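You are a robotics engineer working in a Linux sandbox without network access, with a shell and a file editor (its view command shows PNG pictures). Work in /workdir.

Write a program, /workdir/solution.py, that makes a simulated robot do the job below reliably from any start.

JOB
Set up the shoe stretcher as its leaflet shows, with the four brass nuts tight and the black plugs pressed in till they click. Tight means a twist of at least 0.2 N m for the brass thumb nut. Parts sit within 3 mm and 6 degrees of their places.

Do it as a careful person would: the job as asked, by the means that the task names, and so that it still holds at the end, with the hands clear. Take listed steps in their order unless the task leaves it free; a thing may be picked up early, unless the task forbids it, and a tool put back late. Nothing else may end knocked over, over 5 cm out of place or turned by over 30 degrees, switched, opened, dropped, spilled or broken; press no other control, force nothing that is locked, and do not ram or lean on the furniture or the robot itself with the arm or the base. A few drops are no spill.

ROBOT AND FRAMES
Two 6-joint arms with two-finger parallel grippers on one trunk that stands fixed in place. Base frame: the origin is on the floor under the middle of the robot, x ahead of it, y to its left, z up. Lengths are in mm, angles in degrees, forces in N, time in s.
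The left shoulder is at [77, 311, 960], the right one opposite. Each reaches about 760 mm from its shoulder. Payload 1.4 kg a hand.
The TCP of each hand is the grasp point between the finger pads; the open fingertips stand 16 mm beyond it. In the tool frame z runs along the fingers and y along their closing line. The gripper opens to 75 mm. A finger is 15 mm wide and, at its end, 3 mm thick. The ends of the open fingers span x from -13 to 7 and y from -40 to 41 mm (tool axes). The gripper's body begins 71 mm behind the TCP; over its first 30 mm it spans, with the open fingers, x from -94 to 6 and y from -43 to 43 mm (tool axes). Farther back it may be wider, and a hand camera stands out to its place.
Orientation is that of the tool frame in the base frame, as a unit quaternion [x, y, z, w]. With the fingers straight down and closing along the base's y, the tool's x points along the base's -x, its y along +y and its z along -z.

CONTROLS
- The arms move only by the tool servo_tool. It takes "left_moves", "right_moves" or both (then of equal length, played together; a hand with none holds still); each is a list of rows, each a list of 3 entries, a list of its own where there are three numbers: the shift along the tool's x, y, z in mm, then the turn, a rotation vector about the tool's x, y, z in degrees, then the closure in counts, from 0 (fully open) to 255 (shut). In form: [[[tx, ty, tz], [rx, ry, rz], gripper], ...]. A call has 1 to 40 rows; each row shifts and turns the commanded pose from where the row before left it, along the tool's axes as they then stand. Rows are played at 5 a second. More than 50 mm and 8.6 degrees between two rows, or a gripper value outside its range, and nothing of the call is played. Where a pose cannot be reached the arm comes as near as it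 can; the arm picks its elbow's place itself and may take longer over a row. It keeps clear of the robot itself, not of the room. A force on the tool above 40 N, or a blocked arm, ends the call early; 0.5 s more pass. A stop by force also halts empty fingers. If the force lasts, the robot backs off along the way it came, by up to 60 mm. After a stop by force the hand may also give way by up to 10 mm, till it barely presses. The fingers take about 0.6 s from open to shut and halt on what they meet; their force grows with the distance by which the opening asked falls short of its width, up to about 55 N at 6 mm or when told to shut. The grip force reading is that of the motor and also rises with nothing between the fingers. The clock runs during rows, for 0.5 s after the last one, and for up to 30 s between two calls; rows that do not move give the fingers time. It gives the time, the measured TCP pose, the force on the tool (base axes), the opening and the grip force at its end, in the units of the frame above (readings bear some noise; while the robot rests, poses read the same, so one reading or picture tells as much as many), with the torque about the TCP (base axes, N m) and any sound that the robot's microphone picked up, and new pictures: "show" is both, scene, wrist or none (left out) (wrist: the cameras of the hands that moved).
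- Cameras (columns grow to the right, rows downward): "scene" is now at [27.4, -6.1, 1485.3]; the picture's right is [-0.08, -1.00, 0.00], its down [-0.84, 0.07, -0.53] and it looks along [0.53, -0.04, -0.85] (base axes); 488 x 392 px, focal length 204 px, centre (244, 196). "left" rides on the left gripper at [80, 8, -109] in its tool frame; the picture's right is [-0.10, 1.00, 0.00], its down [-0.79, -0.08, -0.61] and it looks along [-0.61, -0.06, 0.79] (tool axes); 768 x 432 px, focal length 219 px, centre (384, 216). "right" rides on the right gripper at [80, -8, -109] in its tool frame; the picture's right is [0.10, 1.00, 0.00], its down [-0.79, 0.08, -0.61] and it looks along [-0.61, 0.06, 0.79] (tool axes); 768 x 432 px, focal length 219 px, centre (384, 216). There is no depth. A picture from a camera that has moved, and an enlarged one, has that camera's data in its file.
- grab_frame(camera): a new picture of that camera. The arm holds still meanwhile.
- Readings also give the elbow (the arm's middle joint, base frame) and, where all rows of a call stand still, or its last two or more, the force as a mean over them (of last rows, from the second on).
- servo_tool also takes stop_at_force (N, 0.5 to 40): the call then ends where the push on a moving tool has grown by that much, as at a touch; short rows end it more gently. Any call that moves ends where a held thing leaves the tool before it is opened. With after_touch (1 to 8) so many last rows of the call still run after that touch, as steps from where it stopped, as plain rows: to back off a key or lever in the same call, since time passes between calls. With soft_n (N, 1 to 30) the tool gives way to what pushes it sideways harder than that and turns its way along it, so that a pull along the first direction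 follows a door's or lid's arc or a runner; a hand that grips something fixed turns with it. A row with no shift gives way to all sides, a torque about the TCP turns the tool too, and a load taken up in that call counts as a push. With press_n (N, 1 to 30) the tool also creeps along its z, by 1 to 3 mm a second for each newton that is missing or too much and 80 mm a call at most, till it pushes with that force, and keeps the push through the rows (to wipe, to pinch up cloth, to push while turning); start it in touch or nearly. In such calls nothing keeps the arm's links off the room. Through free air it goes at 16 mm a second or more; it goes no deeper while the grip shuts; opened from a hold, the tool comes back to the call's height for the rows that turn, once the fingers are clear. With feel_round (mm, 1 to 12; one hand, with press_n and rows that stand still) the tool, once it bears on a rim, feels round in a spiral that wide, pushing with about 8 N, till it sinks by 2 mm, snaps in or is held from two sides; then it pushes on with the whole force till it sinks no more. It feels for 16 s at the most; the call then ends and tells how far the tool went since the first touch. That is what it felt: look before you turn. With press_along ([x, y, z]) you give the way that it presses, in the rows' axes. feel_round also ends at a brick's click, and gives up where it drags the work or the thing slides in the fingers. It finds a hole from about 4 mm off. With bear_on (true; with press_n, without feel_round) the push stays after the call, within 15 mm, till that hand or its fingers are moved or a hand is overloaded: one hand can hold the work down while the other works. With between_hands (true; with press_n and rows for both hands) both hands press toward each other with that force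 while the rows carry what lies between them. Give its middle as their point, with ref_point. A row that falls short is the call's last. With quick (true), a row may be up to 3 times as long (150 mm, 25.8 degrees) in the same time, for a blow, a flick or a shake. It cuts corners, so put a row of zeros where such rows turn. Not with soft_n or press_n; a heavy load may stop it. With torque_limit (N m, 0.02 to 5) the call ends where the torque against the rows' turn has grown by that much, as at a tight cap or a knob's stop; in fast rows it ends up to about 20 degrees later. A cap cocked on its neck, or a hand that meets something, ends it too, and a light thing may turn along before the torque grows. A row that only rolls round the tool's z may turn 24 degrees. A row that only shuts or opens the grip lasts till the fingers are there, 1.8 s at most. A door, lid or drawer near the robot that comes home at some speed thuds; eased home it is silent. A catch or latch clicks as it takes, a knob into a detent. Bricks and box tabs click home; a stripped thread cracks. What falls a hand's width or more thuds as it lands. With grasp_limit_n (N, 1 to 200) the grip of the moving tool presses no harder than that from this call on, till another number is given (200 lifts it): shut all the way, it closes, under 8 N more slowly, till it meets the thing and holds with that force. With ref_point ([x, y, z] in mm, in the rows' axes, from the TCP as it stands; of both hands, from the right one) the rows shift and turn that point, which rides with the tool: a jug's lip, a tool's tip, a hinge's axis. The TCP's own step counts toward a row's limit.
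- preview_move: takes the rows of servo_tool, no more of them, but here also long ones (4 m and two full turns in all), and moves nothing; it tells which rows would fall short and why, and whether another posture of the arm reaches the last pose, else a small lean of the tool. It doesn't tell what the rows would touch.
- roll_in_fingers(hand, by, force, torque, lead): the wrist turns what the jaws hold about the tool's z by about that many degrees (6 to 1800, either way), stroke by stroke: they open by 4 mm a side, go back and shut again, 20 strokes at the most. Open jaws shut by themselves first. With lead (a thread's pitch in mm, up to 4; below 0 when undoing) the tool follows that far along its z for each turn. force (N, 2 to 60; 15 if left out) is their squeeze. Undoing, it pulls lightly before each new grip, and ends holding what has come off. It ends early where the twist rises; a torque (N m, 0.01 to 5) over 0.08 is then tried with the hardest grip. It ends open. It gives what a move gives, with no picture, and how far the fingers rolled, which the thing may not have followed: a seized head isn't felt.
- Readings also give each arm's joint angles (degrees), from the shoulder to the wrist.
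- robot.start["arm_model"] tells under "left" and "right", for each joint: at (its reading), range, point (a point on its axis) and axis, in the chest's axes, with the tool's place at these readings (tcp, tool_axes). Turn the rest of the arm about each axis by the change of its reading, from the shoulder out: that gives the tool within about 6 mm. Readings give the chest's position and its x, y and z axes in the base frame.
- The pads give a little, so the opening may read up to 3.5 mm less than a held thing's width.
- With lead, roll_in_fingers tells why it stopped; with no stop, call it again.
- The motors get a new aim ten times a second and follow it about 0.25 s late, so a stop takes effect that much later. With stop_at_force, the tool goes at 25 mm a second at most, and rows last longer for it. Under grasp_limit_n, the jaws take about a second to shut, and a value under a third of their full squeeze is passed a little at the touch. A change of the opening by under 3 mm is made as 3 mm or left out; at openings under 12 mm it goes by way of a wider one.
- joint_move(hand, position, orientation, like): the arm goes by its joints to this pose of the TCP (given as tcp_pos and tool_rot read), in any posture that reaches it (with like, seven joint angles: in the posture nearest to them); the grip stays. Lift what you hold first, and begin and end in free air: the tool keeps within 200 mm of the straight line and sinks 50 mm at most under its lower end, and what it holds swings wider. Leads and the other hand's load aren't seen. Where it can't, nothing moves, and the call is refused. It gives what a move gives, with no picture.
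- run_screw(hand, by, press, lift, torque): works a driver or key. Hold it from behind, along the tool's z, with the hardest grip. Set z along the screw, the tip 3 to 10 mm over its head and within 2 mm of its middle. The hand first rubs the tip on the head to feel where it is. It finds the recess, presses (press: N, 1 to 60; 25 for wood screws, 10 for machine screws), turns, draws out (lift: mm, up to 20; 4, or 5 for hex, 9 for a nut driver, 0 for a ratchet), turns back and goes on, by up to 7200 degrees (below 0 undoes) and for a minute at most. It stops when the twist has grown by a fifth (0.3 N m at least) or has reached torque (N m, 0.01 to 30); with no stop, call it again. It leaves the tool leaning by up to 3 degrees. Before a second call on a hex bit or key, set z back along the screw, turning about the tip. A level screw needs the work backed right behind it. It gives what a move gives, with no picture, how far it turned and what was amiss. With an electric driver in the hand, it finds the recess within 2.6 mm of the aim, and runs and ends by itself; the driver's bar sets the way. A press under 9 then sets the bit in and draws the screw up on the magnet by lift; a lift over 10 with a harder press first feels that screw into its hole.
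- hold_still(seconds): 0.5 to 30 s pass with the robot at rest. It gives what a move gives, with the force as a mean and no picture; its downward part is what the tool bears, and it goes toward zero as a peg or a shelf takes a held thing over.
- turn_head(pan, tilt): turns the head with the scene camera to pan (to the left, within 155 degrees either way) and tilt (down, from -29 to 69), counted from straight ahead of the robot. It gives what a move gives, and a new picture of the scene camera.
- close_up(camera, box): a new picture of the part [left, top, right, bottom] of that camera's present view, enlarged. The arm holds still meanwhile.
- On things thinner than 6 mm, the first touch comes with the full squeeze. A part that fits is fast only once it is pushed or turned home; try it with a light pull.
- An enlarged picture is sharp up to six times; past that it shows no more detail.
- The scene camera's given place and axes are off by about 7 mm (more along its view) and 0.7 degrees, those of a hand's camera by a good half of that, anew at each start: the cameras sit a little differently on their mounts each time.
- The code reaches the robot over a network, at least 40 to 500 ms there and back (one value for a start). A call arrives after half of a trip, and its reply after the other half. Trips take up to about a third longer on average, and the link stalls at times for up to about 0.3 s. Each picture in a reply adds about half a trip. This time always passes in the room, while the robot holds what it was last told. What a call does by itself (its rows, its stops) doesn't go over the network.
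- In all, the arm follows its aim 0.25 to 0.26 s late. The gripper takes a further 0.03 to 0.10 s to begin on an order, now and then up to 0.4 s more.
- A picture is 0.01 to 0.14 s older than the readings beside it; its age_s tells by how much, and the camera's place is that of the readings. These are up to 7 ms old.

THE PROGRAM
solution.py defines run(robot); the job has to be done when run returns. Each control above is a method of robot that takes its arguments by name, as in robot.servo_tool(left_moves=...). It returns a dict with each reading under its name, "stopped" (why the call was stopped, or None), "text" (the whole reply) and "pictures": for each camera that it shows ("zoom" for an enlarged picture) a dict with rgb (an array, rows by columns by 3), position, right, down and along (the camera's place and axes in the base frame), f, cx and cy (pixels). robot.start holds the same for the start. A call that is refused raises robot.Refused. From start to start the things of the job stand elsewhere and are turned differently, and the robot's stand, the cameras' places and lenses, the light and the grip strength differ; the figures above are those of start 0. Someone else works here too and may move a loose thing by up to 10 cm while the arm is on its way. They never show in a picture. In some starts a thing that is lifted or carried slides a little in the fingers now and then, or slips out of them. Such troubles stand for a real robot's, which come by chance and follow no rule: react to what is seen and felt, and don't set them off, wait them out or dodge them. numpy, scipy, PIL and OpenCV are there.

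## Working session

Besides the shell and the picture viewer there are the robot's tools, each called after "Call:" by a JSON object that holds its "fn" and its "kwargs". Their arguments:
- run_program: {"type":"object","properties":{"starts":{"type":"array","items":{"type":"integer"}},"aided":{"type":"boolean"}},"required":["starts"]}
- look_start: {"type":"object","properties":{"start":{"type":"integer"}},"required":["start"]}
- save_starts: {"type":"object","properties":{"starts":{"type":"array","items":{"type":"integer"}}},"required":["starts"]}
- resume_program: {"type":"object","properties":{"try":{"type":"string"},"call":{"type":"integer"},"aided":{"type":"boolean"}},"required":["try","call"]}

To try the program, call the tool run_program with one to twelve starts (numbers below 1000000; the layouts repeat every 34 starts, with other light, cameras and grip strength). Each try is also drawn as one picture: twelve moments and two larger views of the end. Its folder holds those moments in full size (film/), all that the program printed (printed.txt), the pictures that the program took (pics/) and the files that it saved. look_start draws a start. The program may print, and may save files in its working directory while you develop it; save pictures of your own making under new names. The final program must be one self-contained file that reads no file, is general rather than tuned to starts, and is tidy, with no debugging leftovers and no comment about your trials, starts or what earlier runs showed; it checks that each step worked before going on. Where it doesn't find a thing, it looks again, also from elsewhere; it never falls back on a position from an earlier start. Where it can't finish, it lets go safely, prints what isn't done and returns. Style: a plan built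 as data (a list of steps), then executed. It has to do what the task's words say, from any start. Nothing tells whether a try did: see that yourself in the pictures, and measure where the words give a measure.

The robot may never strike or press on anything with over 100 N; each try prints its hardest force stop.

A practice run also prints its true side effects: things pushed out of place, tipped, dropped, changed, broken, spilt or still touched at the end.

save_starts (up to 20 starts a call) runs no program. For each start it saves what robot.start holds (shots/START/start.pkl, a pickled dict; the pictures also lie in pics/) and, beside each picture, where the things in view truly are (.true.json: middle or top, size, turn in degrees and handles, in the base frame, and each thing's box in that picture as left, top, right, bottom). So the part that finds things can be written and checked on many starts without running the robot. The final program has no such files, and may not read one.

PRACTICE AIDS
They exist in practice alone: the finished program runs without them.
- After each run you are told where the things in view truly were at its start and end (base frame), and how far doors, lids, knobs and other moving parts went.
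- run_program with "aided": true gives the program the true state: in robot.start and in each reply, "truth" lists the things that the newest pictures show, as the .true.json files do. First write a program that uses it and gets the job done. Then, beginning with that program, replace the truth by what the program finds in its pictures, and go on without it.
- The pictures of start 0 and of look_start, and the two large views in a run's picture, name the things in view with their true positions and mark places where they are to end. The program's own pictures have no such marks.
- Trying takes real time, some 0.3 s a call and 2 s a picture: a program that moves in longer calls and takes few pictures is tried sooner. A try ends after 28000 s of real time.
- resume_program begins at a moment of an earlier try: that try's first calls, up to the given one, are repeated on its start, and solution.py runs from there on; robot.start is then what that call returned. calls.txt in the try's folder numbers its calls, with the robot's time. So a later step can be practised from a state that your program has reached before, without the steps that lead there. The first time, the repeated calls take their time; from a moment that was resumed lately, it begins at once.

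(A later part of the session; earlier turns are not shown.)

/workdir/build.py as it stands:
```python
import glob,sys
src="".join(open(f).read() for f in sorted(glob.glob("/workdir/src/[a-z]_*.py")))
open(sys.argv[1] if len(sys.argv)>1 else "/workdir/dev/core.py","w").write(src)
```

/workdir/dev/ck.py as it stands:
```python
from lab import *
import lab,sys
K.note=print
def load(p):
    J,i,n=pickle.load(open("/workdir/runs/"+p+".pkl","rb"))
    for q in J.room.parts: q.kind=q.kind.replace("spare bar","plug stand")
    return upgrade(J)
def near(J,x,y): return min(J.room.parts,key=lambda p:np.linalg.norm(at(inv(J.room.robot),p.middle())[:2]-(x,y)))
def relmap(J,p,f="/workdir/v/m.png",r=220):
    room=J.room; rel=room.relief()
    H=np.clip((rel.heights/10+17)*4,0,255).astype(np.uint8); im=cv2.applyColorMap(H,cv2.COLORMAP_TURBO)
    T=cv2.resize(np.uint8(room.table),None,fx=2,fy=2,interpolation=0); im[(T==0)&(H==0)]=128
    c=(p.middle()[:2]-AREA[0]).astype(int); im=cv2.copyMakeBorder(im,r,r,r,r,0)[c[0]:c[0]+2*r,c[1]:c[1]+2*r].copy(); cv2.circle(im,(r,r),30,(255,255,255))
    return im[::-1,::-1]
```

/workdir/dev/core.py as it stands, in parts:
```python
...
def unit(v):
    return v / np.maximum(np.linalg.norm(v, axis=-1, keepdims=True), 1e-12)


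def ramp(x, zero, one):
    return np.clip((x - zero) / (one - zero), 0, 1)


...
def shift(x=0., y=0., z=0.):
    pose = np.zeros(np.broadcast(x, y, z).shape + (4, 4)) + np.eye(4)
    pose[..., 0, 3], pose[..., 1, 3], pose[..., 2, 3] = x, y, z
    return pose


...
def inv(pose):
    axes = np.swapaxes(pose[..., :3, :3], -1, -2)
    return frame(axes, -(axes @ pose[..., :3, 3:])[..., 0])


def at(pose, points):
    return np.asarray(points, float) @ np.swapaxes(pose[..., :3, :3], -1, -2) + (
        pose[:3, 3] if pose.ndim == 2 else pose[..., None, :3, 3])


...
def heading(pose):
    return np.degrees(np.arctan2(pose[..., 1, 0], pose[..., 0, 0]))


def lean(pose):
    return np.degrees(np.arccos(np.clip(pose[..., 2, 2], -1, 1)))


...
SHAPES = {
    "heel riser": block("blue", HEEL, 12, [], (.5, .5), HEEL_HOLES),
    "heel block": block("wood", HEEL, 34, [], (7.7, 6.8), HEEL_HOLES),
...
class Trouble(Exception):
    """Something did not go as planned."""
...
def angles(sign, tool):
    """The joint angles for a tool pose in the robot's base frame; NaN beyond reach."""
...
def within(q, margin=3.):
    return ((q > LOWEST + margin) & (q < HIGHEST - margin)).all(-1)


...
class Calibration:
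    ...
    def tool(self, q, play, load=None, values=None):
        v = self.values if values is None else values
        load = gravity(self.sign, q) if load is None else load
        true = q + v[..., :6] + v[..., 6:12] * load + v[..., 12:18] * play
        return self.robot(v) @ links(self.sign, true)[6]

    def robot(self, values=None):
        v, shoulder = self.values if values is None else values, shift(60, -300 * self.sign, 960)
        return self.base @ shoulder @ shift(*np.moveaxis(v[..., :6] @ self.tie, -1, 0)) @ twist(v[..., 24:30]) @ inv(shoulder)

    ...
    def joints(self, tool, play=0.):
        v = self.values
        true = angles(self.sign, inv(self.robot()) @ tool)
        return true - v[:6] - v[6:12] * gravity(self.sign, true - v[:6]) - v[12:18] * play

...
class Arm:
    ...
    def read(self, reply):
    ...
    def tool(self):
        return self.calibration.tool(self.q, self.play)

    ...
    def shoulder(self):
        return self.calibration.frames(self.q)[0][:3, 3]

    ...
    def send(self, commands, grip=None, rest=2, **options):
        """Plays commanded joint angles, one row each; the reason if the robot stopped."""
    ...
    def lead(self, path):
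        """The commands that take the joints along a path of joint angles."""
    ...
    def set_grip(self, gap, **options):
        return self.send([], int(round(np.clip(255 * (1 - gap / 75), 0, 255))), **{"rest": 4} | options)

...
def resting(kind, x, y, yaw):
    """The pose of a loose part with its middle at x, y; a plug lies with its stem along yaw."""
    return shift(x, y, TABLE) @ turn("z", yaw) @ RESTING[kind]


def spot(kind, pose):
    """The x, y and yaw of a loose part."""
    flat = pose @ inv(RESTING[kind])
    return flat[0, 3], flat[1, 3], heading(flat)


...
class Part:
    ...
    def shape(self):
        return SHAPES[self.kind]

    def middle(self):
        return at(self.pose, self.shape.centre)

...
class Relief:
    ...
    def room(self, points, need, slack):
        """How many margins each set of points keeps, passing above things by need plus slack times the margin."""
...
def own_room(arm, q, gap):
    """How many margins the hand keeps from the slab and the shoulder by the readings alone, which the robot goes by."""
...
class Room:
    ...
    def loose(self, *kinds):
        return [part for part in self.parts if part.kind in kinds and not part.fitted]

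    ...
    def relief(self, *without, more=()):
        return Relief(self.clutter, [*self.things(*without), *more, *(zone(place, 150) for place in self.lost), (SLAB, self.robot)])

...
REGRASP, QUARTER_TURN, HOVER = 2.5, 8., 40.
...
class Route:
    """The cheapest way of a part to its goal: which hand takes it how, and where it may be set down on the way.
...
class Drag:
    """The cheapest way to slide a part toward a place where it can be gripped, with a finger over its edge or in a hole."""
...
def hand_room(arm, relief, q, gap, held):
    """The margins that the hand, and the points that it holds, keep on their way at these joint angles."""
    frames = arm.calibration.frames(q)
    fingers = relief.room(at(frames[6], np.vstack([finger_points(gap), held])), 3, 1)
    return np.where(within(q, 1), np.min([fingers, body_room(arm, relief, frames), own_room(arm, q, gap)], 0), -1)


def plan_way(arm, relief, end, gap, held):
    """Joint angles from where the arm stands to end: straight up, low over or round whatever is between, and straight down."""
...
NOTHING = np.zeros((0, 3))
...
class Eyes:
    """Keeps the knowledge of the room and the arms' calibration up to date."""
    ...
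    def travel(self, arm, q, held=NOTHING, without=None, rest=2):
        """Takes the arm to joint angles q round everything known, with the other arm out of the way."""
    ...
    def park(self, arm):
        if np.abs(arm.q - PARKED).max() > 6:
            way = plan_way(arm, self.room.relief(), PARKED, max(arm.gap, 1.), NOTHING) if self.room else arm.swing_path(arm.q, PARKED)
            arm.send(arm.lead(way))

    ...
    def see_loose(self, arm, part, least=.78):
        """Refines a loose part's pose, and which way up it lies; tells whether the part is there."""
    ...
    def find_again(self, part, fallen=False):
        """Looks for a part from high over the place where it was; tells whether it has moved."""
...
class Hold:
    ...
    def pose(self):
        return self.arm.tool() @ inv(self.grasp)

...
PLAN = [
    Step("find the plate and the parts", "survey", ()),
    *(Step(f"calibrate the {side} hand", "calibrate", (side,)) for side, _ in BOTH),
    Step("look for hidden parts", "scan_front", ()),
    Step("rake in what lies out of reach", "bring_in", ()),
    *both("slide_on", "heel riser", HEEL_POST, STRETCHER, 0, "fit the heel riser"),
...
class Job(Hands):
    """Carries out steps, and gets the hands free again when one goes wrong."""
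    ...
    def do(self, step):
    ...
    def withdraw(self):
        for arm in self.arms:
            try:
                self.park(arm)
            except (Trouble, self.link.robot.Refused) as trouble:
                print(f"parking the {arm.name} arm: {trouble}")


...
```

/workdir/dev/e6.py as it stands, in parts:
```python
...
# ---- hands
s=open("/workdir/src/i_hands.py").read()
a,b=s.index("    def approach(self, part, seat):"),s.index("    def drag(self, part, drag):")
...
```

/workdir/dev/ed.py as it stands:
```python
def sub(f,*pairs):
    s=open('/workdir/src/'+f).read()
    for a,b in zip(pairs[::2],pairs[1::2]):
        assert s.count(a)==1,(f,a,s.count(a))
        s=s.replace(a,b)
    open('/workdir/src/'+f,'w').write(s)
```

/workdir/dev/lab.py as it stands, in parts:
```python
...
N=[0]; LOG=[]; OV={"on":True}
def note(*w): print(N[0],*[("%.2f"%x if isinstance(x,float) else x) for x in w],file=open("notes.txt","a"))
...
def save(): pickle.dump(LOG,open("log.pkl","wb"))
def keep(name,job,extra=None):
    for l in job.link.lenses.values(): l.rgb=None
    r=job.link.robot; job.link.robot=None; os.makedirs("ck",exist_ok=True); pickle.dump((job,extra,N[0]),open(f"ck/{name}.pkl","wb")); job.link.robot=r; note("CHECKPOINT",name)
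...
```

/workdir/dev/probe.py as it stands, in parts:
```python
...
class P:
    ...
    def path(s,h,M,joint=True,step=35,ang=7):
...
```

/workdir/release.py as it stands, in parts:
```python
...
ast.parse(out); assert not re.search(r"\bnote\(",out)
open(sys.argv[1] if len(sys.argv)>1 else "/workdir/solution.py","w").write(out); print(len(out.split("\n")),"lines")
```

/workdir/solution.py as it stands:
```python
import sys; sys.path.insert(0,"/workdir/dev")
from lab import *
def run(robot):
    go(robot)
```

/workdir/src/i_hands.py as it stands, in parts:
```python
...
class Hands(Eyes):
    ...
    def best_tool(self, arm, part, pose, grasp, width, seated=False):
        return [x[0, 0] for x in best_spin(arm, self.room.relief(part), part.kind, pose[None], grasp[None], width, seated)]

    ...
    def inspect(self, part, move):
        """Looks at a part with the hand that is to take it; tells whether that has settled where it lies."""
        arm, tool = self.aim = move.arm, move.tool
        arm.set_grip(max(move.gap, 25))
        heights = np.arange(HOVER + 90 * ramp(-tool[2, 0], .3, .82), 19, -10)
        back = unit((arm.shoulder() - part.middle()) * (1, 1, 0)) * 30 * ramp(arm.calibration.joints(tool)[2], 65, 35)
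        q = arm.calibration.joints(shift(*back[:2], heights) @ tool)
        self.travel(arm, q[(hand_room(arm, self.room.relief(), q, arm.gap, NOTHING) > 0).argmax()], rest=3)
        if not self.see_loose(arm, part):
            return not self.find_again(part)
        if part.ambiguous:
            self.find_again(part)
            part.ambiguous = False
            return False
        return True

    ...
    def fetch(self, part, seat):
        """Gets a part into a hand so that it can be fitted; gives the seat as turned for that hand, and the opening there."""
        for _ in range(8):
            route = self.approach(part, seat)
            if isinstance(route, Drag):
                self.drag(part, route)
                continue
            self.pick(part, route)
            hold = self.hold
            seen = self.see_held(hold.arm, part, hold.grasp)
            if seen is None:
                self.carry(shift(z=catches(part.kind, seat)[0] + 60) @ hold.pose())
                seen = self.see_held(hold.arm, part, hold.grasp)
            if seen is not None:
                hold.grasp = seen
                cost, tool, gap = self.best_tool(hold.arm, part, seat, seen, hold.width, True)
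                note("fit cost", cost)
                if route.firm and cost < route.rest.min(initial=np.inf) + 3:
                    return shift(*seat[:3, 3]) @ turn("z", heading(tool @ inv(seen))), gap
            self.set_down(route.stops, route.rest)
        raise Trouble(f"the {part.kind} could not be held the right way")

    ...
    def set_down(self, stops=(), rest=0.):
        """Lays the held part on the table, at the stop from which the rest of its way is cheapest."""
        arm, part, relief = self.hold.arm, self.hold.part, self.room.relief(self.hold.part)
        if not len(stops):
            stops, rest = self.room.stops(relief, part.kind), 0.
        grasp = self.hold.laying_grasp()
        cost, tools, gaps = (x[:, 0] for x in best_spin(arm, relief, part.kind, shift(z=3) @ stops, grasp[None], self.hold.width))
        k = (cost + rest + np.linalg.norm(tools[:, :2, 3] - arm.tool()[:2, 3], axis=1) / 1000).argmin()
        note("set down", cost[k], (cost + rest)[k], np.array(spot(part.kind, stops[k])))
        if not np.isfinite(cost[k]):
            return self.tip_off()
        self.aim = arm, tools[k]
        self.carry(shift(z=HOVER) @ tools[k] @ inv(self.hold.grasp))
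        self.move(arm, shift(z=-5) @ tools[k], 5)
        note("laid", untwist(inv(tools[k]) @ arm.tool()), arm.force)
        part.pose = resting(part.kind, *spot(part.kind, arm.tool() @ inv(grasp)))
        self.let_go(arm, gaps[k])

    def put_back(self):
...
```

View /workdir/runs/071_start48/film.png

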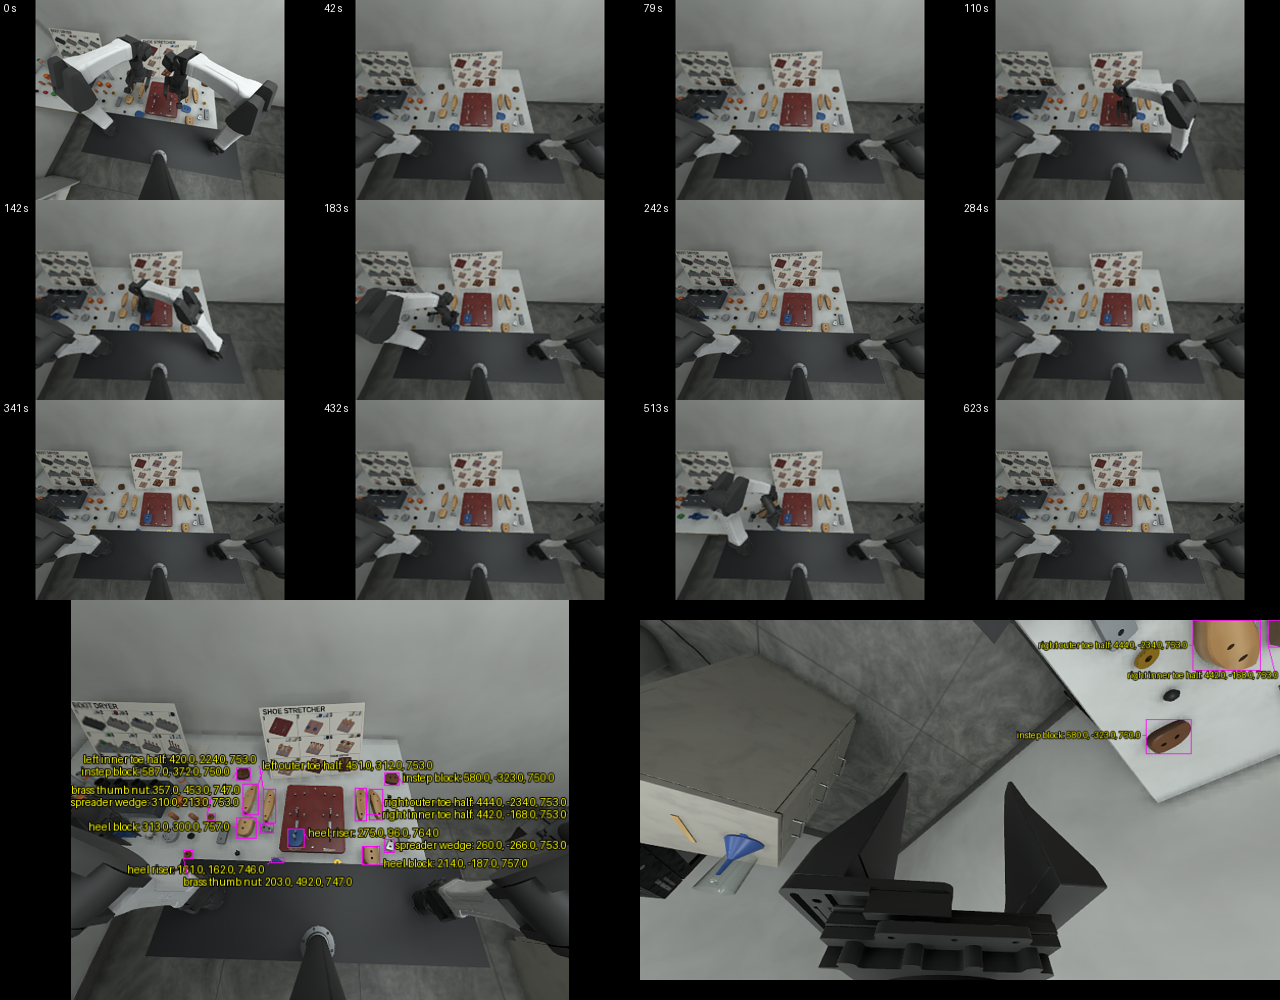

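```bash
cd /workdir/dev; cat > t39.py <<'EOF'
from ck import *
J=load("071_start48/ck/s5"); room=J.room
part=room.loose("heel riser")[0]
print(at(inv(room.robot),part.middle()), heading(inv(room.robot)@part.pose), at(inv(room.robot),[p.middle() for p in room.parts if p.fitted]))
seat=PLAN[6].arguments[1]
def put(x,y,yaw):
    p=at(room.robot,(x,y,740)); part.pose=resting("heel riser",p[0],p[1],yaw+heading(room.robot))
import sys
for x,y,yaw in ((161-3,162,148),(150,162,148),(170,162,148),(158,162,0),(158,162,90),(158,162,180)):
    put(x,y,yaw)
    rel=room.relief(part)
    out=[]
    for rl in ((0,1e3),(1e3,0)):
        d=Drag(room,rel,part,rl); out.append((d.arm.name,round(d.cost,1),getattr(d,"way",None),round(180-float(lean(d.tool))) if d.cost<500 else None))
    print(x,y,yaw,at(inv(room.robot),at(part.pose,[(0,0,12),(24,0,12)]))[:,0],Route(room,rel,part,seat).cost,out)
put(158,162,148)
cv2.imwrite("/workdir/v/m.png",cv2.resize(relmap(J,part,r=220),None,fx=1.8,fy=1.8))
EOF
python3 t39.py
```

```text
[207.3 199.5 746. ] -107.72326658818181 [[275.5 103.5 763. ]]
158 162 148 [166.4 146.1] inf [('left', inf, None, None), ('left', inf, None, None)]
150 162 148 [158.4 138.1] inf [('left', inf, None, None), ('left', inf, None, None)]
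170 162 148 [178.4 158.1] 18.84712962469805 [('left', np.float64(34.7), array([35. , 60.6,  0. ]), 58), ('left', np.float64(1034.7), array([35. , 60.6,  0. ]), None)]
158 162 0 [148.1 172.1] 10.788493643658622 [('left', inf, None, None), ('left', inf, None, None)]
158 162 90 [158. 158.] inf [('left', inf, None, None), ('left', inf, None, None)]
158 162 180 [168. 144.] inf [('left', inf, None, None), ('left', inf, None, None)]
```

```bash
cd /workdir/dev; cat tumble_test.py; cat > slips.py <<'EOF'
import glob,pickle,re,sys,numpy as np
sys.path.insert(0,"/workdir/dev")
from core import *
np.set_printoptions(precision=0,suppress=True,linewidth=200)
for d in sorted(glob.glob("/workdir/runs/0[5-9]*_start*")):
    if int(d.split("/")[-1][:3])<53: continue
    try: N=[l for l in open(d+"/notes.txt").read().split("\n") if " rival " not in l]; L={r["n"]:r for r in pickle.load(open(d+"/log.pkl","rb"))}
    except Exception: continue
    kind=None
    for i,l in enumerate(N):
        m=re.match(r"(\d+) route (.*) (left|right) ([\d.]+|inf) ",l)
        if m: kind=m[2]
        g=re.match(r"(\d+) gripped",l)
        if g: gn=int(g[1])
        s=re.match(r"(\d+) +! .*row (\d+) \((\w+) hand\): the held thing left",l)
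        if s and int(s[1]) in L and gn in L:
            h=s[3]; a=np.array(L[gn][h+"_tcp_pos"]); b=np.array(L[int(s[1])][h+"_tcp_pos"])
            nxt=next((L[int(x.split()[0])] for x in N[i:] if " gripped " in x and int(x.split()[0]) in L),None)
            c=None
            if nxt:
                hh="left" if "left_moves" in nxt["kw"] else "right"; c=np.array(nxt[hh+"_tcp_pos"])
            print(d.split("/")[-1],s[1],kind,"row",s[2],"calls since grip",int(s[1])-gn,"dt %.1f"%(L[int(s[1])]["clock"]-L[gn]["clock"]),"moved",b-a,"next grip",None if c is None else c-b)
EOF
python3 slips.py
```

```text
import sys; sys.path.insert(0,"/workdir/dev")
from lab import *
import lab
def run(robot):
    J=Job(robot)
    try:
        for st in PLAN[:4]: J.do(st)
        pick=int(abs(robot.start["right_tcp_pos"][1])*10)%2
        sets={0:["left outer toe","nut","heel block","wedge"],1:["right inner toe","instep block","wedge","nut","heel riser"]}[pick]
        for kind in sets:
          try:
            note("=====",kind)
            seat=[s.arguments[1] for s in PLAN if s.action=="slide_on" and s.arguments[0]==kind][0]
            part=J.choose(kind,seat); L=LIES[kind]; true=L.turns.copy()
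            for n in range(3):
                L.turns=true.max()-true
                try:
                    if part.tumbled(): m=J.approach(part,seat)
                    else:
                        m=J.approach(part,seat)
                        # steepest firm grasp
                        G=GRASPS[kind]; c=grip_costs(J.room,J.room.relief(part),part); a=J.arms.index(m.arm)
                        for g in np.flatnonzero(c[a]<6): c[a,g]+=releases(m.arm,kind,G.pose[g],G.width[g])[0].min()-30
                        g=c[a].argmin(); m.grasp,m.width=G.pose[g],G.width[g]
                        _,m.tool,m.gap=(x[0,0] for x in best_spin(m.arm,J.room.relief(part),kind,part.pose[None],G.pose[g,None],m.width))
                    J.pick(part,m); J.tip_off()
                finally: L.turns=true
                note("TUMBLED",kind,float(lean(part.tip)))
                if lean(part.tip)>(60 if kind in("wedge","heel riser") else 150): break
            for n in range(5):
                if not part.tumbled(): break
                m=J.approach(part,seat)
                if isinstance(m,Drag): J.drag(part,m); continue
                J.pick(part,m); J.see_held(m.arm,part,J.hold.grasp); J.set_down(m.stops,m.rest)
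                note("TURNED",kind,float(lean(part.tip)))
            J.find_again(part); note("END",kind,float(lean(part.tip)))
          except Trouble as t:
            note("TROUBLE",t); J.recover()
            try: J.search(kind)
            except Trouble as t: note("TROUBLE",t)
        J.withdraw()
    except Exception: traceback.print_exc(file=sys.stdout)
    save()
053_start12 181 left inner toe row 5 calls since grip 1 dt 1.4 moved [ 2.  2. 25.] next grip [ -2.  -4. -22.]
053_start12 230 left inner toe row 5 calls since grip 3 dt 4.6 moved [30. 26. 42.] next grip [-35. -18. -46.]
053_start12 321 left outer toe row 10 calls since grip 3 dt 5.1 moved [ -39. -161.  111.] next grip [  19.  107. -121.]
053_start15 799 nut row 23 calls since grip 58 dt 256.6 moved [ 212.  501. -189.] next grip [-75. 308. -73.]
053_start2 569 heel block row 11 calls since grip 3 dt 6.5 moved [ 157. -181.   61.] next grip [ 16.  68. -66.]
053_start8 105 heel riser row 7 calls since grip 7 dt 11.2 moved [ 49. 110.  74.] next grip [ 44. -26. -49.]
053_start8 744 heel block row 6 calls since grip 3 dt 4.9 moved [  2. 119.  77.] next grip [ 20. -66. -76.]
054_start0 303 heel riser row 4 calls since grip 1 dt 2.0 moved [-4. -3. 26.] next grip None
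054_start9 90 left outer toe row 6 calls since grip 2 dt 4.9 moved [-2.  4. 61.] next grip [-286. -176.  -78.]
055_start13 846 nut row 9 calls since grip 3 dt 5.8 moved [  67. -104.   49.] next grip [-47.  23. -47.]
056_start22 196 right inner toe row 8 calls since grip 1 dt 2.7 moved [-2. -0. 23.] next grip [-21.  19. -25.]
056_start22 913 nut row 26 calls since grip 58 dt 249.8 moved [ -93. -400.   66.] next grip [ -62. -132.  -62.]
056_start23 882 nut row 7 calls since grip 1 dt 2.6 moved [ 2.  1. 27.] next grip [ -8.  -1. -26.]
057_start30 616 heel block row 6 calls since grip 1 dt 2.4 moved [-0. -0. 27.] next grip [  1.   1. -26.]
060_start59 1064 nut row 30 calls since grip 53 dt 237.4 moved [  59. -528.   64.] next grip None
062_start34 127 heel riser row 6 calls since grip 1 dt 2.2 moved [ 1. -2. 28.] next grip [ -4.   2. -28.]
062_start34 751 nut row 6 calls since grip 1 dt 2.4 moved [-1. -0. 26.] next grip [  4.   1. -28.]
062_start34 1023 nut row 28 calls since grip 55 dt 250.9 moved [ 260.  390. -191.] next grip None
062_start35 179 wedge row 9 calls since grip 3 dt 5.8 moved [18. 36. 51.] next grip [-14.   4. -36.]
062_start45 511 heel block row 6 calls since grip 3 dt 6.0 moved [  7. -20.  64.] next grip [  82. -416.  -64.]
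064_start35 216 right outer toe row 6 calls since grip 3 dt 4.9 moved [ 1. -2. 46.] next grip [  4.  -6. -47.]
064_start35 380 right outer toe row 7 calls since grip 1 dt 2.5 moved [ 1. -1. 26.] next grip [ -2.  -8. -25.]
064_start35 408 right outer toe row 6 calls since grip 1 dt 2.0 moved [-0. -1. 26.] next grip None
065_start35 185 right outer toe row 5 calls since grip 3 dt 4.7 moved [ 71. -22.  43.] next grip [-103.   22.  -40.]
065_start35 224 right outer toe row 4 calls since grip 42 dt 73.0 moved [-32.   0.   3.] next grip [0. 0. 0.]
065_start35 523 wedge row 7 calls since grip 1 dt 2.3 moved [ 0. -1. 24.] next grip [-13.  -1. -24.]
071_start48 93 heel riser row 7 calls since grip 3 dt 6.4 moved [ 72. -11. 136.] next grip None
071_start54 204 heel riser row 7 calls since grip 3 dt 4.9 moved [17. 46. 47.] next grip [ -6. -23. -48.]
071_start54 342 heel riser row 7 calls since grip 3 dt 4.8 moved [ 44. -96. 105.] next grip [ -11.   78. -108.]
071_start54 456 left inner toe row 5 calls since grip 3 dt 4.5 moved [  6. -44.  83.] next grip [  6.  50. -83.]
071_start54 942 nut row 23 calls since grip 3 dt 8.3 moved [87. 24. 74.] next grip [ -6. -50. -77.]
071_start54 1182 nut row 6 calls since grip 1 dt 2.0 moved [-2.  0. 24.] next grip [  2.   0. -24.]
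071_start55 156 wedge row 8 calls since grip 1 dt 2.5 moved [ 0. -1. 22.] next grip [  3.  -3. -23.]
071_start57 1029 nut row 24 calls since grip 57 dt 240.7 moved [ 68. 185.  66.] next grip None
```

```bash
cd /workdir/dev; cat > /tmp/t.py <<'EOF'
import pickle,numpy as np,sys
np.set_printoptions(precision=1,suppress=True,linewidth=200)
L={r["n"]:r for r in pickle.load(open(f"/workdir/runs/{sys.argv[1]}/log.pkl","rb"))}
h=sys.argv[2]
for n in range(int(sys.argv[3]),int(sys.argv[4])+1):
    r=L[n]
    if h+"_tcp_pos" in r: print(n,r["call"],round(r["clock"],1),np.array(r[h+"_tcp_pos"]),np.array(r[h+"_force"]),r[h+"_finger_gap"],r[h+"_finger_force"],r["q"][h],r["cmd"][h][:3,3],len(r["kw"].get(h+"_moves",[])),r["kw"].get(h+"_moves",[[0,0,0]])[-1][2],r.get("stopped"))
    else: print(n,r["call"])
print(L[int(sys.argv[5])]["text"] if len(sys.argv)>5 else "")
EOF
cp /tmp/t.py calls.py; python3 calls.py 071_start56 left 139 149 145 | cut -c1-260
```

```text
139 servo_tool 294.7 [313.7 135.5 757.8] [-3.6  2.8  1.9] 56.9 51.9 [ 24.2  26.3 129.6  24.2  89.1  99.9] [316.5 129.  758.1] 6 255 None
140 servo_tool 296.7 [312.5 135.6 782.1] [-0.6  0.8 -4.6] 56.9 52.2 [ 24.4  21.6 128.9  29.6  89.3 100.4] [319.5 130.6 796.3] 7 255 None
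141 close_up
142 servo_tool 306.0 [318.4 135.1 797.9] [ 1.  -0.4 -3.4] 56.9 52.3 [  40.4   19.6  126.6   34.1   89.7 -103.1] [325.1 130.3 811.4] 40 255 None
143 servo_tool 307.0 [318.5 134.9 798.1] [ 1.1  0.4 -4.1] 56.9 52.3 [  40.4   19.6  126.5   34.1   89.7 -103.2] [325.1 130.3 811.4] 2 255 None
144 servo_tool 309.8 [317.3 134.  756.7] [-1.3  2.2  9.1] 56.9 52.1 [  40.6   26.9  128.5   25.2   89.5 -103.2] [311.7 133.1 746.4] 11 255 None
145 servo_tool 310.6 [318.1 134.4 755.5] [-1.3  0.5  4.4] 72.8 0.2 [  40.6   27.2  128.5   24.8   89.7 -103.1] [311.7 133.1 746.4] 4 7 stopped in row 1 (left hand): the force on the tool passed its limit at 40 N (the readings are from after the stop); the comm
146 joint_move 311.4 [318.4 134.9 755.6] [-0.3 -0.1  1.4] 72.8 0.1 [  40.5   27.2  128.5   24.9   89.7 -103.1] [318.1 134.4 755.5] 0 0 None
147 joint_move 312.2 [318.3 134.9 755.6] [-0.8  0.1  1.9] 72.8 0.1 [  40.5   27.2  128.5   24.9   89.7 -103.2] [318.1 134.4 755.5] 0 0 None
148 servo_tool 314.6 [317.3 136.6 794.9] [-1.9 -0.7 -3.9] 73.1 0.0 [  40.3   20.1  126.7   33.9   89.7 -103.2] [323.9 132.6 806.5] 9 7 None
149 servo_tool 316.1 [317.5 136.5 795.2] [ 0.3  0.5 -4.2] 73.1 0.0 [  40.3   20.1  126.6   34.    89.7 -103.2] [323.9 132.6 806.5] 4 7 None
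clock: 310.6
left_tcp_pos: [318.1, 134.4, 755.5]
left_tool_rot: [0.95, 0.311, -0.006, -0.003]
left_force: [-1.3, 0.5, 4.4]
left_mean force: [-1.42, 1.09, 10.43]
left_ft_torque: [-0.29, -0.15, -0.05]
left_finger_gap: 72.8
left_finger_force: 0.2
left_joint angles: [40.6, 27.2, 0.0, 128.5, 24.8, 89.7, -103.1]
left_elbow: [167.0, 208.1, 1195.0]
right_tcp_pos: [169.2, -490.7, 1021.2]
right_tool_rot: [0.496, 0.863, -0.044, 0.084]
right_force: [-0.1, 0.6, 0.7]
right_mean force: [0.26, 0.05, -0.21]
right_ft_torque: [-0.02, 0.0, 0.02]
right_finger_gap: 74.9
right_finger_force: 0.1
right_joint angles: [-60.5, -11.0, 0.0, 104.2, 75.9, 89.4, -0.7]
right_elbow: [45.1, -273.9, 1218.7]
left joints allow a turn about the tool's z of: [10.0, -230.0]
chest position: [-0.1, 0.0, 960.0]
chest axes: [[1.0, 0.0, 0.0001], [0.0, 1.0, 0.0], [-0.0001, 0.0, 1.0]]
head pan, tilt: [1.9, 60.0]
stops so far: 1, the hardest at 40 N
stopped in row 1 (left hand): the force on the tool passed its limit at 40 N (the readings are from after the stop); the commanded pose is now the measured one
```

```bash
cd /workdir; grep -v "sink\|rival\| down [0-9] \|peck\| plate \|CHECK" runs/071_start54/notes.txt | awk '$1<260' | awk '!(/ held / && ++h%3!=0)' | cut -c1-150
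```

```text
29 STEP 1 calibrate the left hand True clock 67 cpu 2
47 STEP 2 calibrate the right hand True clock 106 cpu 2
47 STEP 3 look for hidden parts True clock 106 cpu 0
47 STEP 4 rake in what lies out of reach True clock 106 cpu 0
47 route heel riser left 0.67 None True
51 loose heel riser 0.85 1.00 5.28 0.00 [ 1.  -0.6  0.1]
51 route heel riser left 0.72 None True
56 gripped 57.10 58.00
58 held heel riser 0.99 1.00 [-0.6  0.1  1.6  0.4 -0.1 -0.2]
58 fit cost inf
58 set down 0.23 0.23 [-102.  188.  -80.]
60 laid [ 1.3 -1.8  3.3  0.3  0.1  0.2] [-1.4 -1.   6.7]
62 route heel riser left 0.65 None True
65 loose heel riser 0.84 1.00 5.29 0.00 [ 6.1  1.2 -0.7]
65 route heel riser left 0.65 None True
69 gripped 57.10 58.00
71 held heel riser 0.90 0.87 [ 0.1  0.1  1.   0.2  0.2 -0.5]
71 fit cost inf
71 set down 0.20 0.20 [-102.  188.    0.]
73 laid [ 3.2 -0.3  3.  -0.1  0.5  0.4] [-0.5 -0.7  7. ]
75 route heel riser left 0.65 None True
78 loose heel riser 0.94 1.00 5.97 0.00 [-1.2  0.2  0.6]
78 route heel riser left 0.65 None True
82 gripped 56.90 58.00
84 held heel riser 0.96 1.00 [0.8 0.2 0.9 0.3 0.2 0. ]
84 fit cost inf
84 set down 0.20 0.20 [-102.  188.   80.]
86 laid [ 1.3  3.   2.7 -0.6  0.1  0.4] [-0.5 -0.3  7.9]
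88 route heel riser left 0.65 None True
91 loose heel riser 0.99 0.97 6.28 0.00 [-0.1  0.1 -0.1]
91 route heel riser left 0.65 None True
95 gripped 57.10 58.00
97 held heel riser 1.00 1.00 [-0.4  0.1  1.4 -0.1  0.3  0.4]
97 fit cost inf
97 set down 0.20 0.20 [-102.  188.   80.]
99 laid [ 0.5  2.5  2.9 -0.6  0.1  0.2] [-1.  -0.7  6. ]
101 route heel riser left 0.65 None True
104 loose heel riser 1.00 1.00 6.33 0.00 [-0.6  0.5  0.1]
104 route heel riser left 0.65 None True
108 gripped 57.10 58.00
110 held heel riser 1.00 1.00 [-0.2  0.   1.3 -0.5  0.3  0. ]
110 fit cost inf
110 set down 0.20 0.20 [-102.  188.   80.]
112 laid [ 0.7  1.1  3.2 -0.4  0.1  0.1] [-0.8  0.5  6.2]
114 route heel riser left 0.65 None True
117 loose heel riser 0.99 1.00 6.29 0.00 [-0.8  0.6 -0.2]
117 route heel riser left 0.65 None True
121 gripped 57.10 58.00
123 held heel riser 1.00 1.00 [-0.4  0.   1.5 -0.2  0.2 -0.1]
123 fit cost inf
123 set down 0.20 0.20 [-102.  188.   80.]
125 laid [ 0.6  2.4  3.1 -0.5  0.   0.2] [-1.1 -0.4  6.5]
127 route heel riser left 0.65 None True
130 loose heel riser 0.99 0.97 6.25 0.00 [-0.9  0.9 -0.5]
130 route heel riser left 0.67 None True
134 gripped 57.10 58.00
136 held heel riser 1.00 1.00 [-1.   0.1  1.3 -0.2  0.2  0. ]
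136 fit cost inf
136 set down 0.21 0.21 [-102.  188.   80.]
138 laid [ 0.6  2.4  2.9 -0.6 -0.   0.1] [-0.9  0.8  7.1]
140 route heel riser left 0.65 None True
143 loose heel riser 0.99 0.97 6.27 0.00 [-0.3  0.1 -0. ]
143 route heel riser left 0.65 None True
147 gripped 56.90 58.00
149 held heel riser 1.00 1.00 [-0.4  0.1  1.2 -0.1  0.4  0.2]
149 fit cost inf
149 set down 0.20 0.20 [-102.  188.   80.]
151 laid [ 0.4  1.8  3.  -0.4  0.  -0. ] [-0.3  0.5  6.7]
153 route heel riser right 0.72 None True
157 loose heel riser 0.98 1.00 6.05 0.00 [ 1.1  0.7 -0.1]
157 route heel riser right 0.72 None True
162 gripped 57.10 58.00
164 held heel riser 1.00 1.00 [-0.3 -0.1  1.4  0.1  0.1 -0.1]
164 fit cost inf
164 set down 0.23 0.23 [ -82. -214.  120.]
166 laid [ 1.7  3.6  2.5 -0.5  0.2  0.3] [-0.2 -1.2  6.1]
168 route heel riser right 0.72 None True
171 loose heel riser 1.00 1.00 6.16 0.00 [-1.  -0.2 -0. ]
171 route heel riser right 0.72 None True
175 gripped 57.10 58.00
177 held heel riser 1.00 1.00 [-0.5 -0.1  1.4 -0.1 -0.2  0.4]
177 fit cost inf
177 set down 0.23 0.23 [ -82. -214.  -80.]
179 laid [ 1.7 -3.5  2.5  0.6 -0.1 -0.4] [-0.3  1.7  5.8]
181 route heel riser right 0.72 None True
184 loose heel riser 1.00 1.00 6.16 0.00 [-0.4 -0.3  0.5]
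184 route heel riser right 0.72 None True
188 gripped 57.10 58.00
190 held heel riser 1.00 1.00 [-0.3 -0.2  1.4  0.3  0.1 -0.5]
190 fit cost inf
190 set down 0.23 0.23 [ -82. -214.  120.]
192 laid [ 0.5  3.2  2.7 -0.5  0.2  0.1] [ 0.7 -1.1  4.5]
194 route heel riser right 0.72 None True
197 loose heel riser 0.99 1.00 6.14 0.00 [-0.6 -0.4 -0.2]
197 route heel riser right 0.72 None True
201 gripped 57.10 58.00
203 held heel riser 1.00 1.00 [-0.4 -0.1  1.3 -0.3 -0.2  1. ]
203 fit cost 0.73
206 TROUBLE fit the heel riser (left stretcher) stopped in row 7 (right hand): the held thing left the tool; the commanded pose is now the measured on
218 newcomers lost [ -72.1 -174.9]
218 route heel riser right 0.72 None True
221 loose heel riser 1.00 1.00 6.15 0.00 [1.7 0.5 0. ]
221 route heel riser right 0.72 None True
225 gripped 57.10 58.00
227 held heel riser 1.00 1.00 [-0.1 -0.1  1.3 -0.3 -0.   0.5]
227 fit cost inf
227 set down 0.23 0.23 [ -82. -214.  -60.]
229 laid [ 1.7 -1.7  2.2  0.4  0.3 -0.1] [-0.9  0.9  6.4]
231 route heel riser right 0.72 None True
234 loose heel riser 0.99 1.00 6.11 0.00 [-0.8 -0.3  0.1]
234 route heel riser right 0.72 None True
238 gripped 57.10 58.00
240 held heel riser 1.00 1.00 [ 0.3 -0.2  1.4 -0.1  0.1 -0.3]
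240 fit cost inf
240 set down 0.23 0.23 [ -82. -214.  -80.]
242 laid [ 1.3 -1.8  2.5  0.5 -0.  -0.3] [-0.9  0.7  6. ]
244 route heel riser right 0.72 None True
247 loose heel riser 0.99 1.00 6.11 0.00 [ 0.2 -0.3 -0.4]
247 route heel riser right 0.72 None True
251 gripped 57.10 58.00
253 held heel riser 1.00 1.00 [-0.3 -0.1  2.   0.3 -0.   0.1]
253 fit cost inf
253 set down 0.23 0.23 [ -82. -214.  120.]
255 laid [ 0.9  2.3  3.5 -0.4  0.1  0. ] [ 0.3 -1.3  6.3]
257 route heel riser right 0.72 None True
```

```bash
cd /workdir/dev; cat > refits.py <<'EOF'
import glob,re,sys,collections
C=collections.Counter(); T=collections.Counter()
for d in sorted(glob.glob("/workdir/runs/0[6-9]*_start*")):
    if int(d.split("/")[-1][:3])<int(sys.argv[1]): continue
    try: N=open(d+"/notes.txt").read().split("\n")
    except Exception: continue
    for i,l in enumerate(N):
        m=re.match(r"(\d+) route (.*) (left|right) ([\d.]+|inf) (.*) (True|False|None)$",l)
        if m: last=m
        f=re.match(r"(\d+) fit cost (\S+)",l)
        if f:
            T[last[2]]+=1
            if "set down" in N[i+1]:
                C[last[2]]+=1
                if last[6]=="True" and float(last[4])<3.2: print(d.split("/")[-1],f[1],last[2],last[4],f[2],N[i-1].split(" ",2)[2])
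print({k:(C[k],T[k]) for k in T})
EOF
python3 refits.py 62 | grep -v start54
```

```text
062_start34 65 heel riser 0.67 inf heel riser 1.00 1.00 [-0.5  0.   0.7  0.2  0.1  0.6]
062_start34 78 heel riser 0.67 inf heel riser 1.00 1.00 [ 0.6 -0.   0.8 -0.2  0.1  0.2]
062_start36 93 heel riser 0.67 inf heel riser 0.96 0.93 [-0.6  0.1  0.1  1.4 -0.2 -0.1]
062_start41 58 heel riser 2.45 inf heel riser 0.94 1.00 [ 0.5 -0.1  0.8  0.2  0.4 -0.2]
062_start41 71 heel riser 0.65 inf heel riser 1.00 1.00 [-0.4 -0.1  0.9  0.5  0.5 -0.4]
062_start41 84 heel riser 0.65 inf heel riser 0.99 1.00 [-0.3 -0.1  1.   0.3  0.5 -0. ]
062_start41 558 instep block 0.42 inf instep block 1.00 1.00 [ 0.8 -0.3  0.5 -0.5 -0.2 -1.2]
062_start42 80 heel riser 0.75 inf heel riser 0.99 1.00 [-0.9 -0.2  0.7  0.5  0.1 -1. ]
062_start44 104 heel riser 0.65 inf heel riser 0.99 0.97 [-0.1 -0.   0.3  0.8 -0.2 -0.6]
070_start59 146 heel riser 2.47 inf heel riser 0.99 1.00 [-0.5 -0.   0.3  0.1  0.1 -0.2]
071_start46 420 plug 2.10 inf plug 1.00 1.00 [ 1.1  0.1  0.8 -0.   0.8 -0. ]
071_start49 86 heel riser 1.52 inf heel riser 0.99 1.00 [ 0.5 -0.1  1.2  0.4 -0.2 -0.2]
071_start55 141 wedge 2.95 inf wedge 0.66 0.06 [ 0.6 -0.  -1.5  0.   0.3 -0.2]
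071_start56 65 heel riser 0.65 inf heel riser 0.99 1.00 [ 0.2 -0.1  0.9  0.2 -0.2 -0.2]
071_start56 78 heel riser 0.65 inf heel riser 1.00 1.00 [-0.3 -0.1  1.1 -0.4 -0.2  0. ]
071_start56 93 heel riser 0.74 inf heel riser 0.99 1.00 [ 0.  -0.1  1.  -0.1 -0.1  0.1]
071_start56 109 heel riser 0.65 inf heel riser 1.00 1.00 [-0.2 -0.1  0.9 -0.6 -0.2  0.2]
071_start56 125 heel riser 0.67 inf heel riser 0.99 1.00 [-0.2 -0.1  1.2 -0.4 -0.3  0.6]
071_start56 141 heel riser 0.65 inf heel riser 1.00 1.00 [-0.6 -0.2  1.2 -0.1 -0.2 -0.5]
071_start56 157 heel riser 0.65 inf heel riser 1.00 1.00 [-0.8 -0.1  1.  -0.  -0.2 -0.5]
071_start57 113 heel riser 0.65 inf heel riser 0.99 1.00 [-0.1 -0.1  0.6  0.4 -0.2 -0.8]
071_start57 126 heel riser 0.65 inf heel riser 0.99 1.00 [-0.4 -0.1  0.8  0.3 -0.1 -0.8]
071_start57 139 heel riser 0.65 inf heel riser 0.98 1.00 [-0.3  0.1  0.6  0.7 -0.1 -0.3]
071_start58 148 wedge 2.92 inf wedge 0.99 1.00 [-0.4  0.1 -0.  -0.   0.4 -0.2]
{'heel riser': (49, 105), 'wedge': (14, 66), 'left inner toe': (3, 27), 'right inner toe': (3, 26), 'left outer toe': (1, 25), 'right outer toe': (16, 44), 'plug': (73, 164), 'instep block': (23, 67), 'heel block': (6, 51), 'nut': (2, 91)}
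```

```bash
cd /workdir; cat > /tmp/e.py <<'EOF'
import sys; sys.path.insert(0,"/workdir/dev")
from ed import sub
sub("i_hands.py","self.best_tool(hold.arm, part, seat, seen, hold.width, True)","self.best_tool(hold.arm, part, shift(z=2) @ seat, seen, hold.width, True)",
"""        part.pose = resting(part.kind, *spot(part.kind, arm.tool() @ inv(grasp)))
""","""        part.pose = resting(part.kind, *spot(part.kind, arm.tool() @ inv(grasp)))
        arm.send([arm.q], rest=1)
""",
"""        self.travel(arm, q[(hand_room(arm, self.room.relief(), q, arm.gap, NOTHING) > 0).argmax()], rest=3)
        if not self.see_loose(arm, part):
            return not self.find_again(part)
""","""        q = q[hand_room(arm, self.room.relief(), q, arm.gap, NOTHING) > 0]
        if len(q):
            self.travel(arm, q[0], rest=3)
        if not len(q) or not self.see_loose(arm, part):
            return not self.find_again(part)
""")
EOF
python3 /tmp/e.py; python3 build.py; cd dev; cat >> t39.py <<'EOF'
put(166,170,148)
move=Drag(room,room.relief(part),part); arm,tool=move.arm,move.tool
print(move.cost,arm.name,arm.calibration.joints(tool), at(inv(room.robot),tool[:3,3]))
heights = np.arange(HOVER + 90 * ramp(-tool[2, 0], .3, .82), 19, -10)
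back = unit((arm.shoulder() - part.middle()) * (1, 1, 0)) * 30 * ramp(arm.calibration.joints(tool)[2], 65, 35)
q = arm.calibration.joints(shift(*back[:2], heights) @ tool)
print(q,hand_room(arm, room.relief(), q, 25., NOTHING), own_room(arm,q,25.))
L={r["n"]:r for r in pickle.load(open("/workdir/runs/071_start48/log.pkl","rb"))}
for n in (182,183,185): print(L[n]["q"]["left"], L[n]["cmd"]["left"][:3,3], L[n]["left_tcp_pos"], angles(-1,L[n]["cmd"]["left"]),own_room(arm,L[n]["q"]["left"][None],25.))
EOF
python3 t39.py | tail -22
```

```text
[207.3 199.5 746. ] -107.72326658818181 [[275.5 103.5 763. ]]
158 162 148 [166.4 146.1] inf [('left', inf, None, None), ('left', inf, None, None)]
150 162 148 [158.4 138.1] inf [('left', inf, None, None), ('left', inf, None, None)]
170 162 148 [178.4 158.1] 18.84712962469805 [('left', np.float64(34.7), array([35. , 60.6,  0. ]), 58), ('left', np.float64(1034.7), array([35. , 60.6,  0. ]), None)]
158 162 0 [148.1 172.1] 10.788493643658622 [('left', inf, None, None), ('left', inf, None, None)]
158 162 90 [158. 158.] inf [('left', inf, None, None), ('left', inf, None, None)]
158 162 180 [168. 144.] inf [('left', inf, None, None), ('left', inf, None, None)]Traceback (most recent call last):
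  File "/workdir/dev/t39.py", line 19, in <module>
    move=Drag(room,room.relief(part),part); arm,tool=move.arm,move.tool
                                                              ^^^^^^^^^
AttributeError: 'Drag' object has no attribute 'tool'
```

```bash
cd /workdir/dev; sed -i 's/^put(166,170,148)/put(170,162,148)/' t39.py; python3 t39.py | tail -n +8
```

```text
34.72694516250169 left [ 19.7  40.7 129.4  43.1  40.7 -66.7] [188.  161.2 763. ]
[[ 19.6  30.3 129.5  53.5  40.8 -66.8]
 [ 19.6  32.2 129.7  51.3  40.8 -66.8]
 [ 19.7  34.3 129.8  49.2  40.8 -66.8]
 [ 19.7  36.4 129.8  47.1  40.7 -66.8]] [0 0 0 0] [0 0 0 0]
[-60.2 -10.4 104.2  75.3  90.3  -0.3] [ 165.4  491.7 1021.5] [169.9, 494.0, 1019.3] [-60.3 -11.1 104.2  76.1  91.   -0.8] [9]
[ 21.5  23.3 123.1  72.7  44.1 -73.6] [172.2 153.9 804.9] [177.4, 156.9, 868.4] [ 22.1  34.  126.7  58.1  42.9 -73.9] [7]
[ 21.4  23.3 123.1  72.6  44.2 -73.6] [177.4 156.9 868.4] [177.8, 157.2, 868.5] [ 21.5  23.4 123.1  72.7  44.  -73.7] [7]
```

```bash
cd /workdir; cat > dev/drop_test.py <<'EOF'
import sys; sys.path.insert(0,"/workdir/dev")
from lab import *
import lab
def run(robot):
    rng=np.random.default_rng(int(abs(robot.start["pictures"]["scene"]["position"][0])*1000))
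    state={"left":0}
    _travel=K.Eyes.travel
    def travel(self,arm,q,held=NOTHING,without=None,rest=2):
        if self.hold and len(held) and state["left"] and within(q,0):
            state["left"]-=1
            for other in self.arms:
                if other is not arm: self.park(other)
            way=arm.lead(plan_way(arm,self.room.relief(without),q,max(arm.gap,1.),held))
            k=min(int(rng.integers(2,10)),len(way)-2)
            if k>0:
                s=arm.send(way[:k],rest=0)
                if s: raise Trouble(s)
            arm.send(way[max(k,0):k+2],grip=int(np.clip(255*(1-(arm.gap+9)/75),0,255)),rest=1)
            arm.set_grip(0,rest=6)
            note("DROP",self.hold.part.kind,at(inv(self.room.robot),at(self.hold.pose(),self.hold.part.shape.centre)))
            raise Trouble("dropped on purpose")
        return _travel(self,arm,q,held,without,rest)
    K.Eyes.travel=travel
    try:
        J=Job(robot); fails=0
        for i,step in enumerate(PLAN):
            if step.action in("tighten","press_home"): continue
            state["left"]=int(step.action in("slide_on","plug_in") and rng.random()<.6)
            t=time.process_time(); ok=J.do(step); note("STEP",i,step.title,ok,"cpu %.0f"%(time.process_time()-t))
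            if not ok: print("FAILED",i,step.title); keep(f"f{i}",J,i); break
            keep(f"s{i}",J,i)
        else: print("DONE")
        J.withdraw()
    except Exception: traceback.print_exc(file=sys.stdout)
    save()
EOF
cp dev/drop_test.py solution.py; sed -i 's/^    fails=0//' solution.py; python3 - <<'EOF'
import re
s=open('/workdir/solution.py').read()
s=s.replace("def run(robot):\n","def run(robot):\n    K.print=lambda *a: None\n")
open('/workdir/solution.py','w').write(s); open('/workdir/dev/drop_test.py','w').write(s)
EOF
```

```text
(no output)
```

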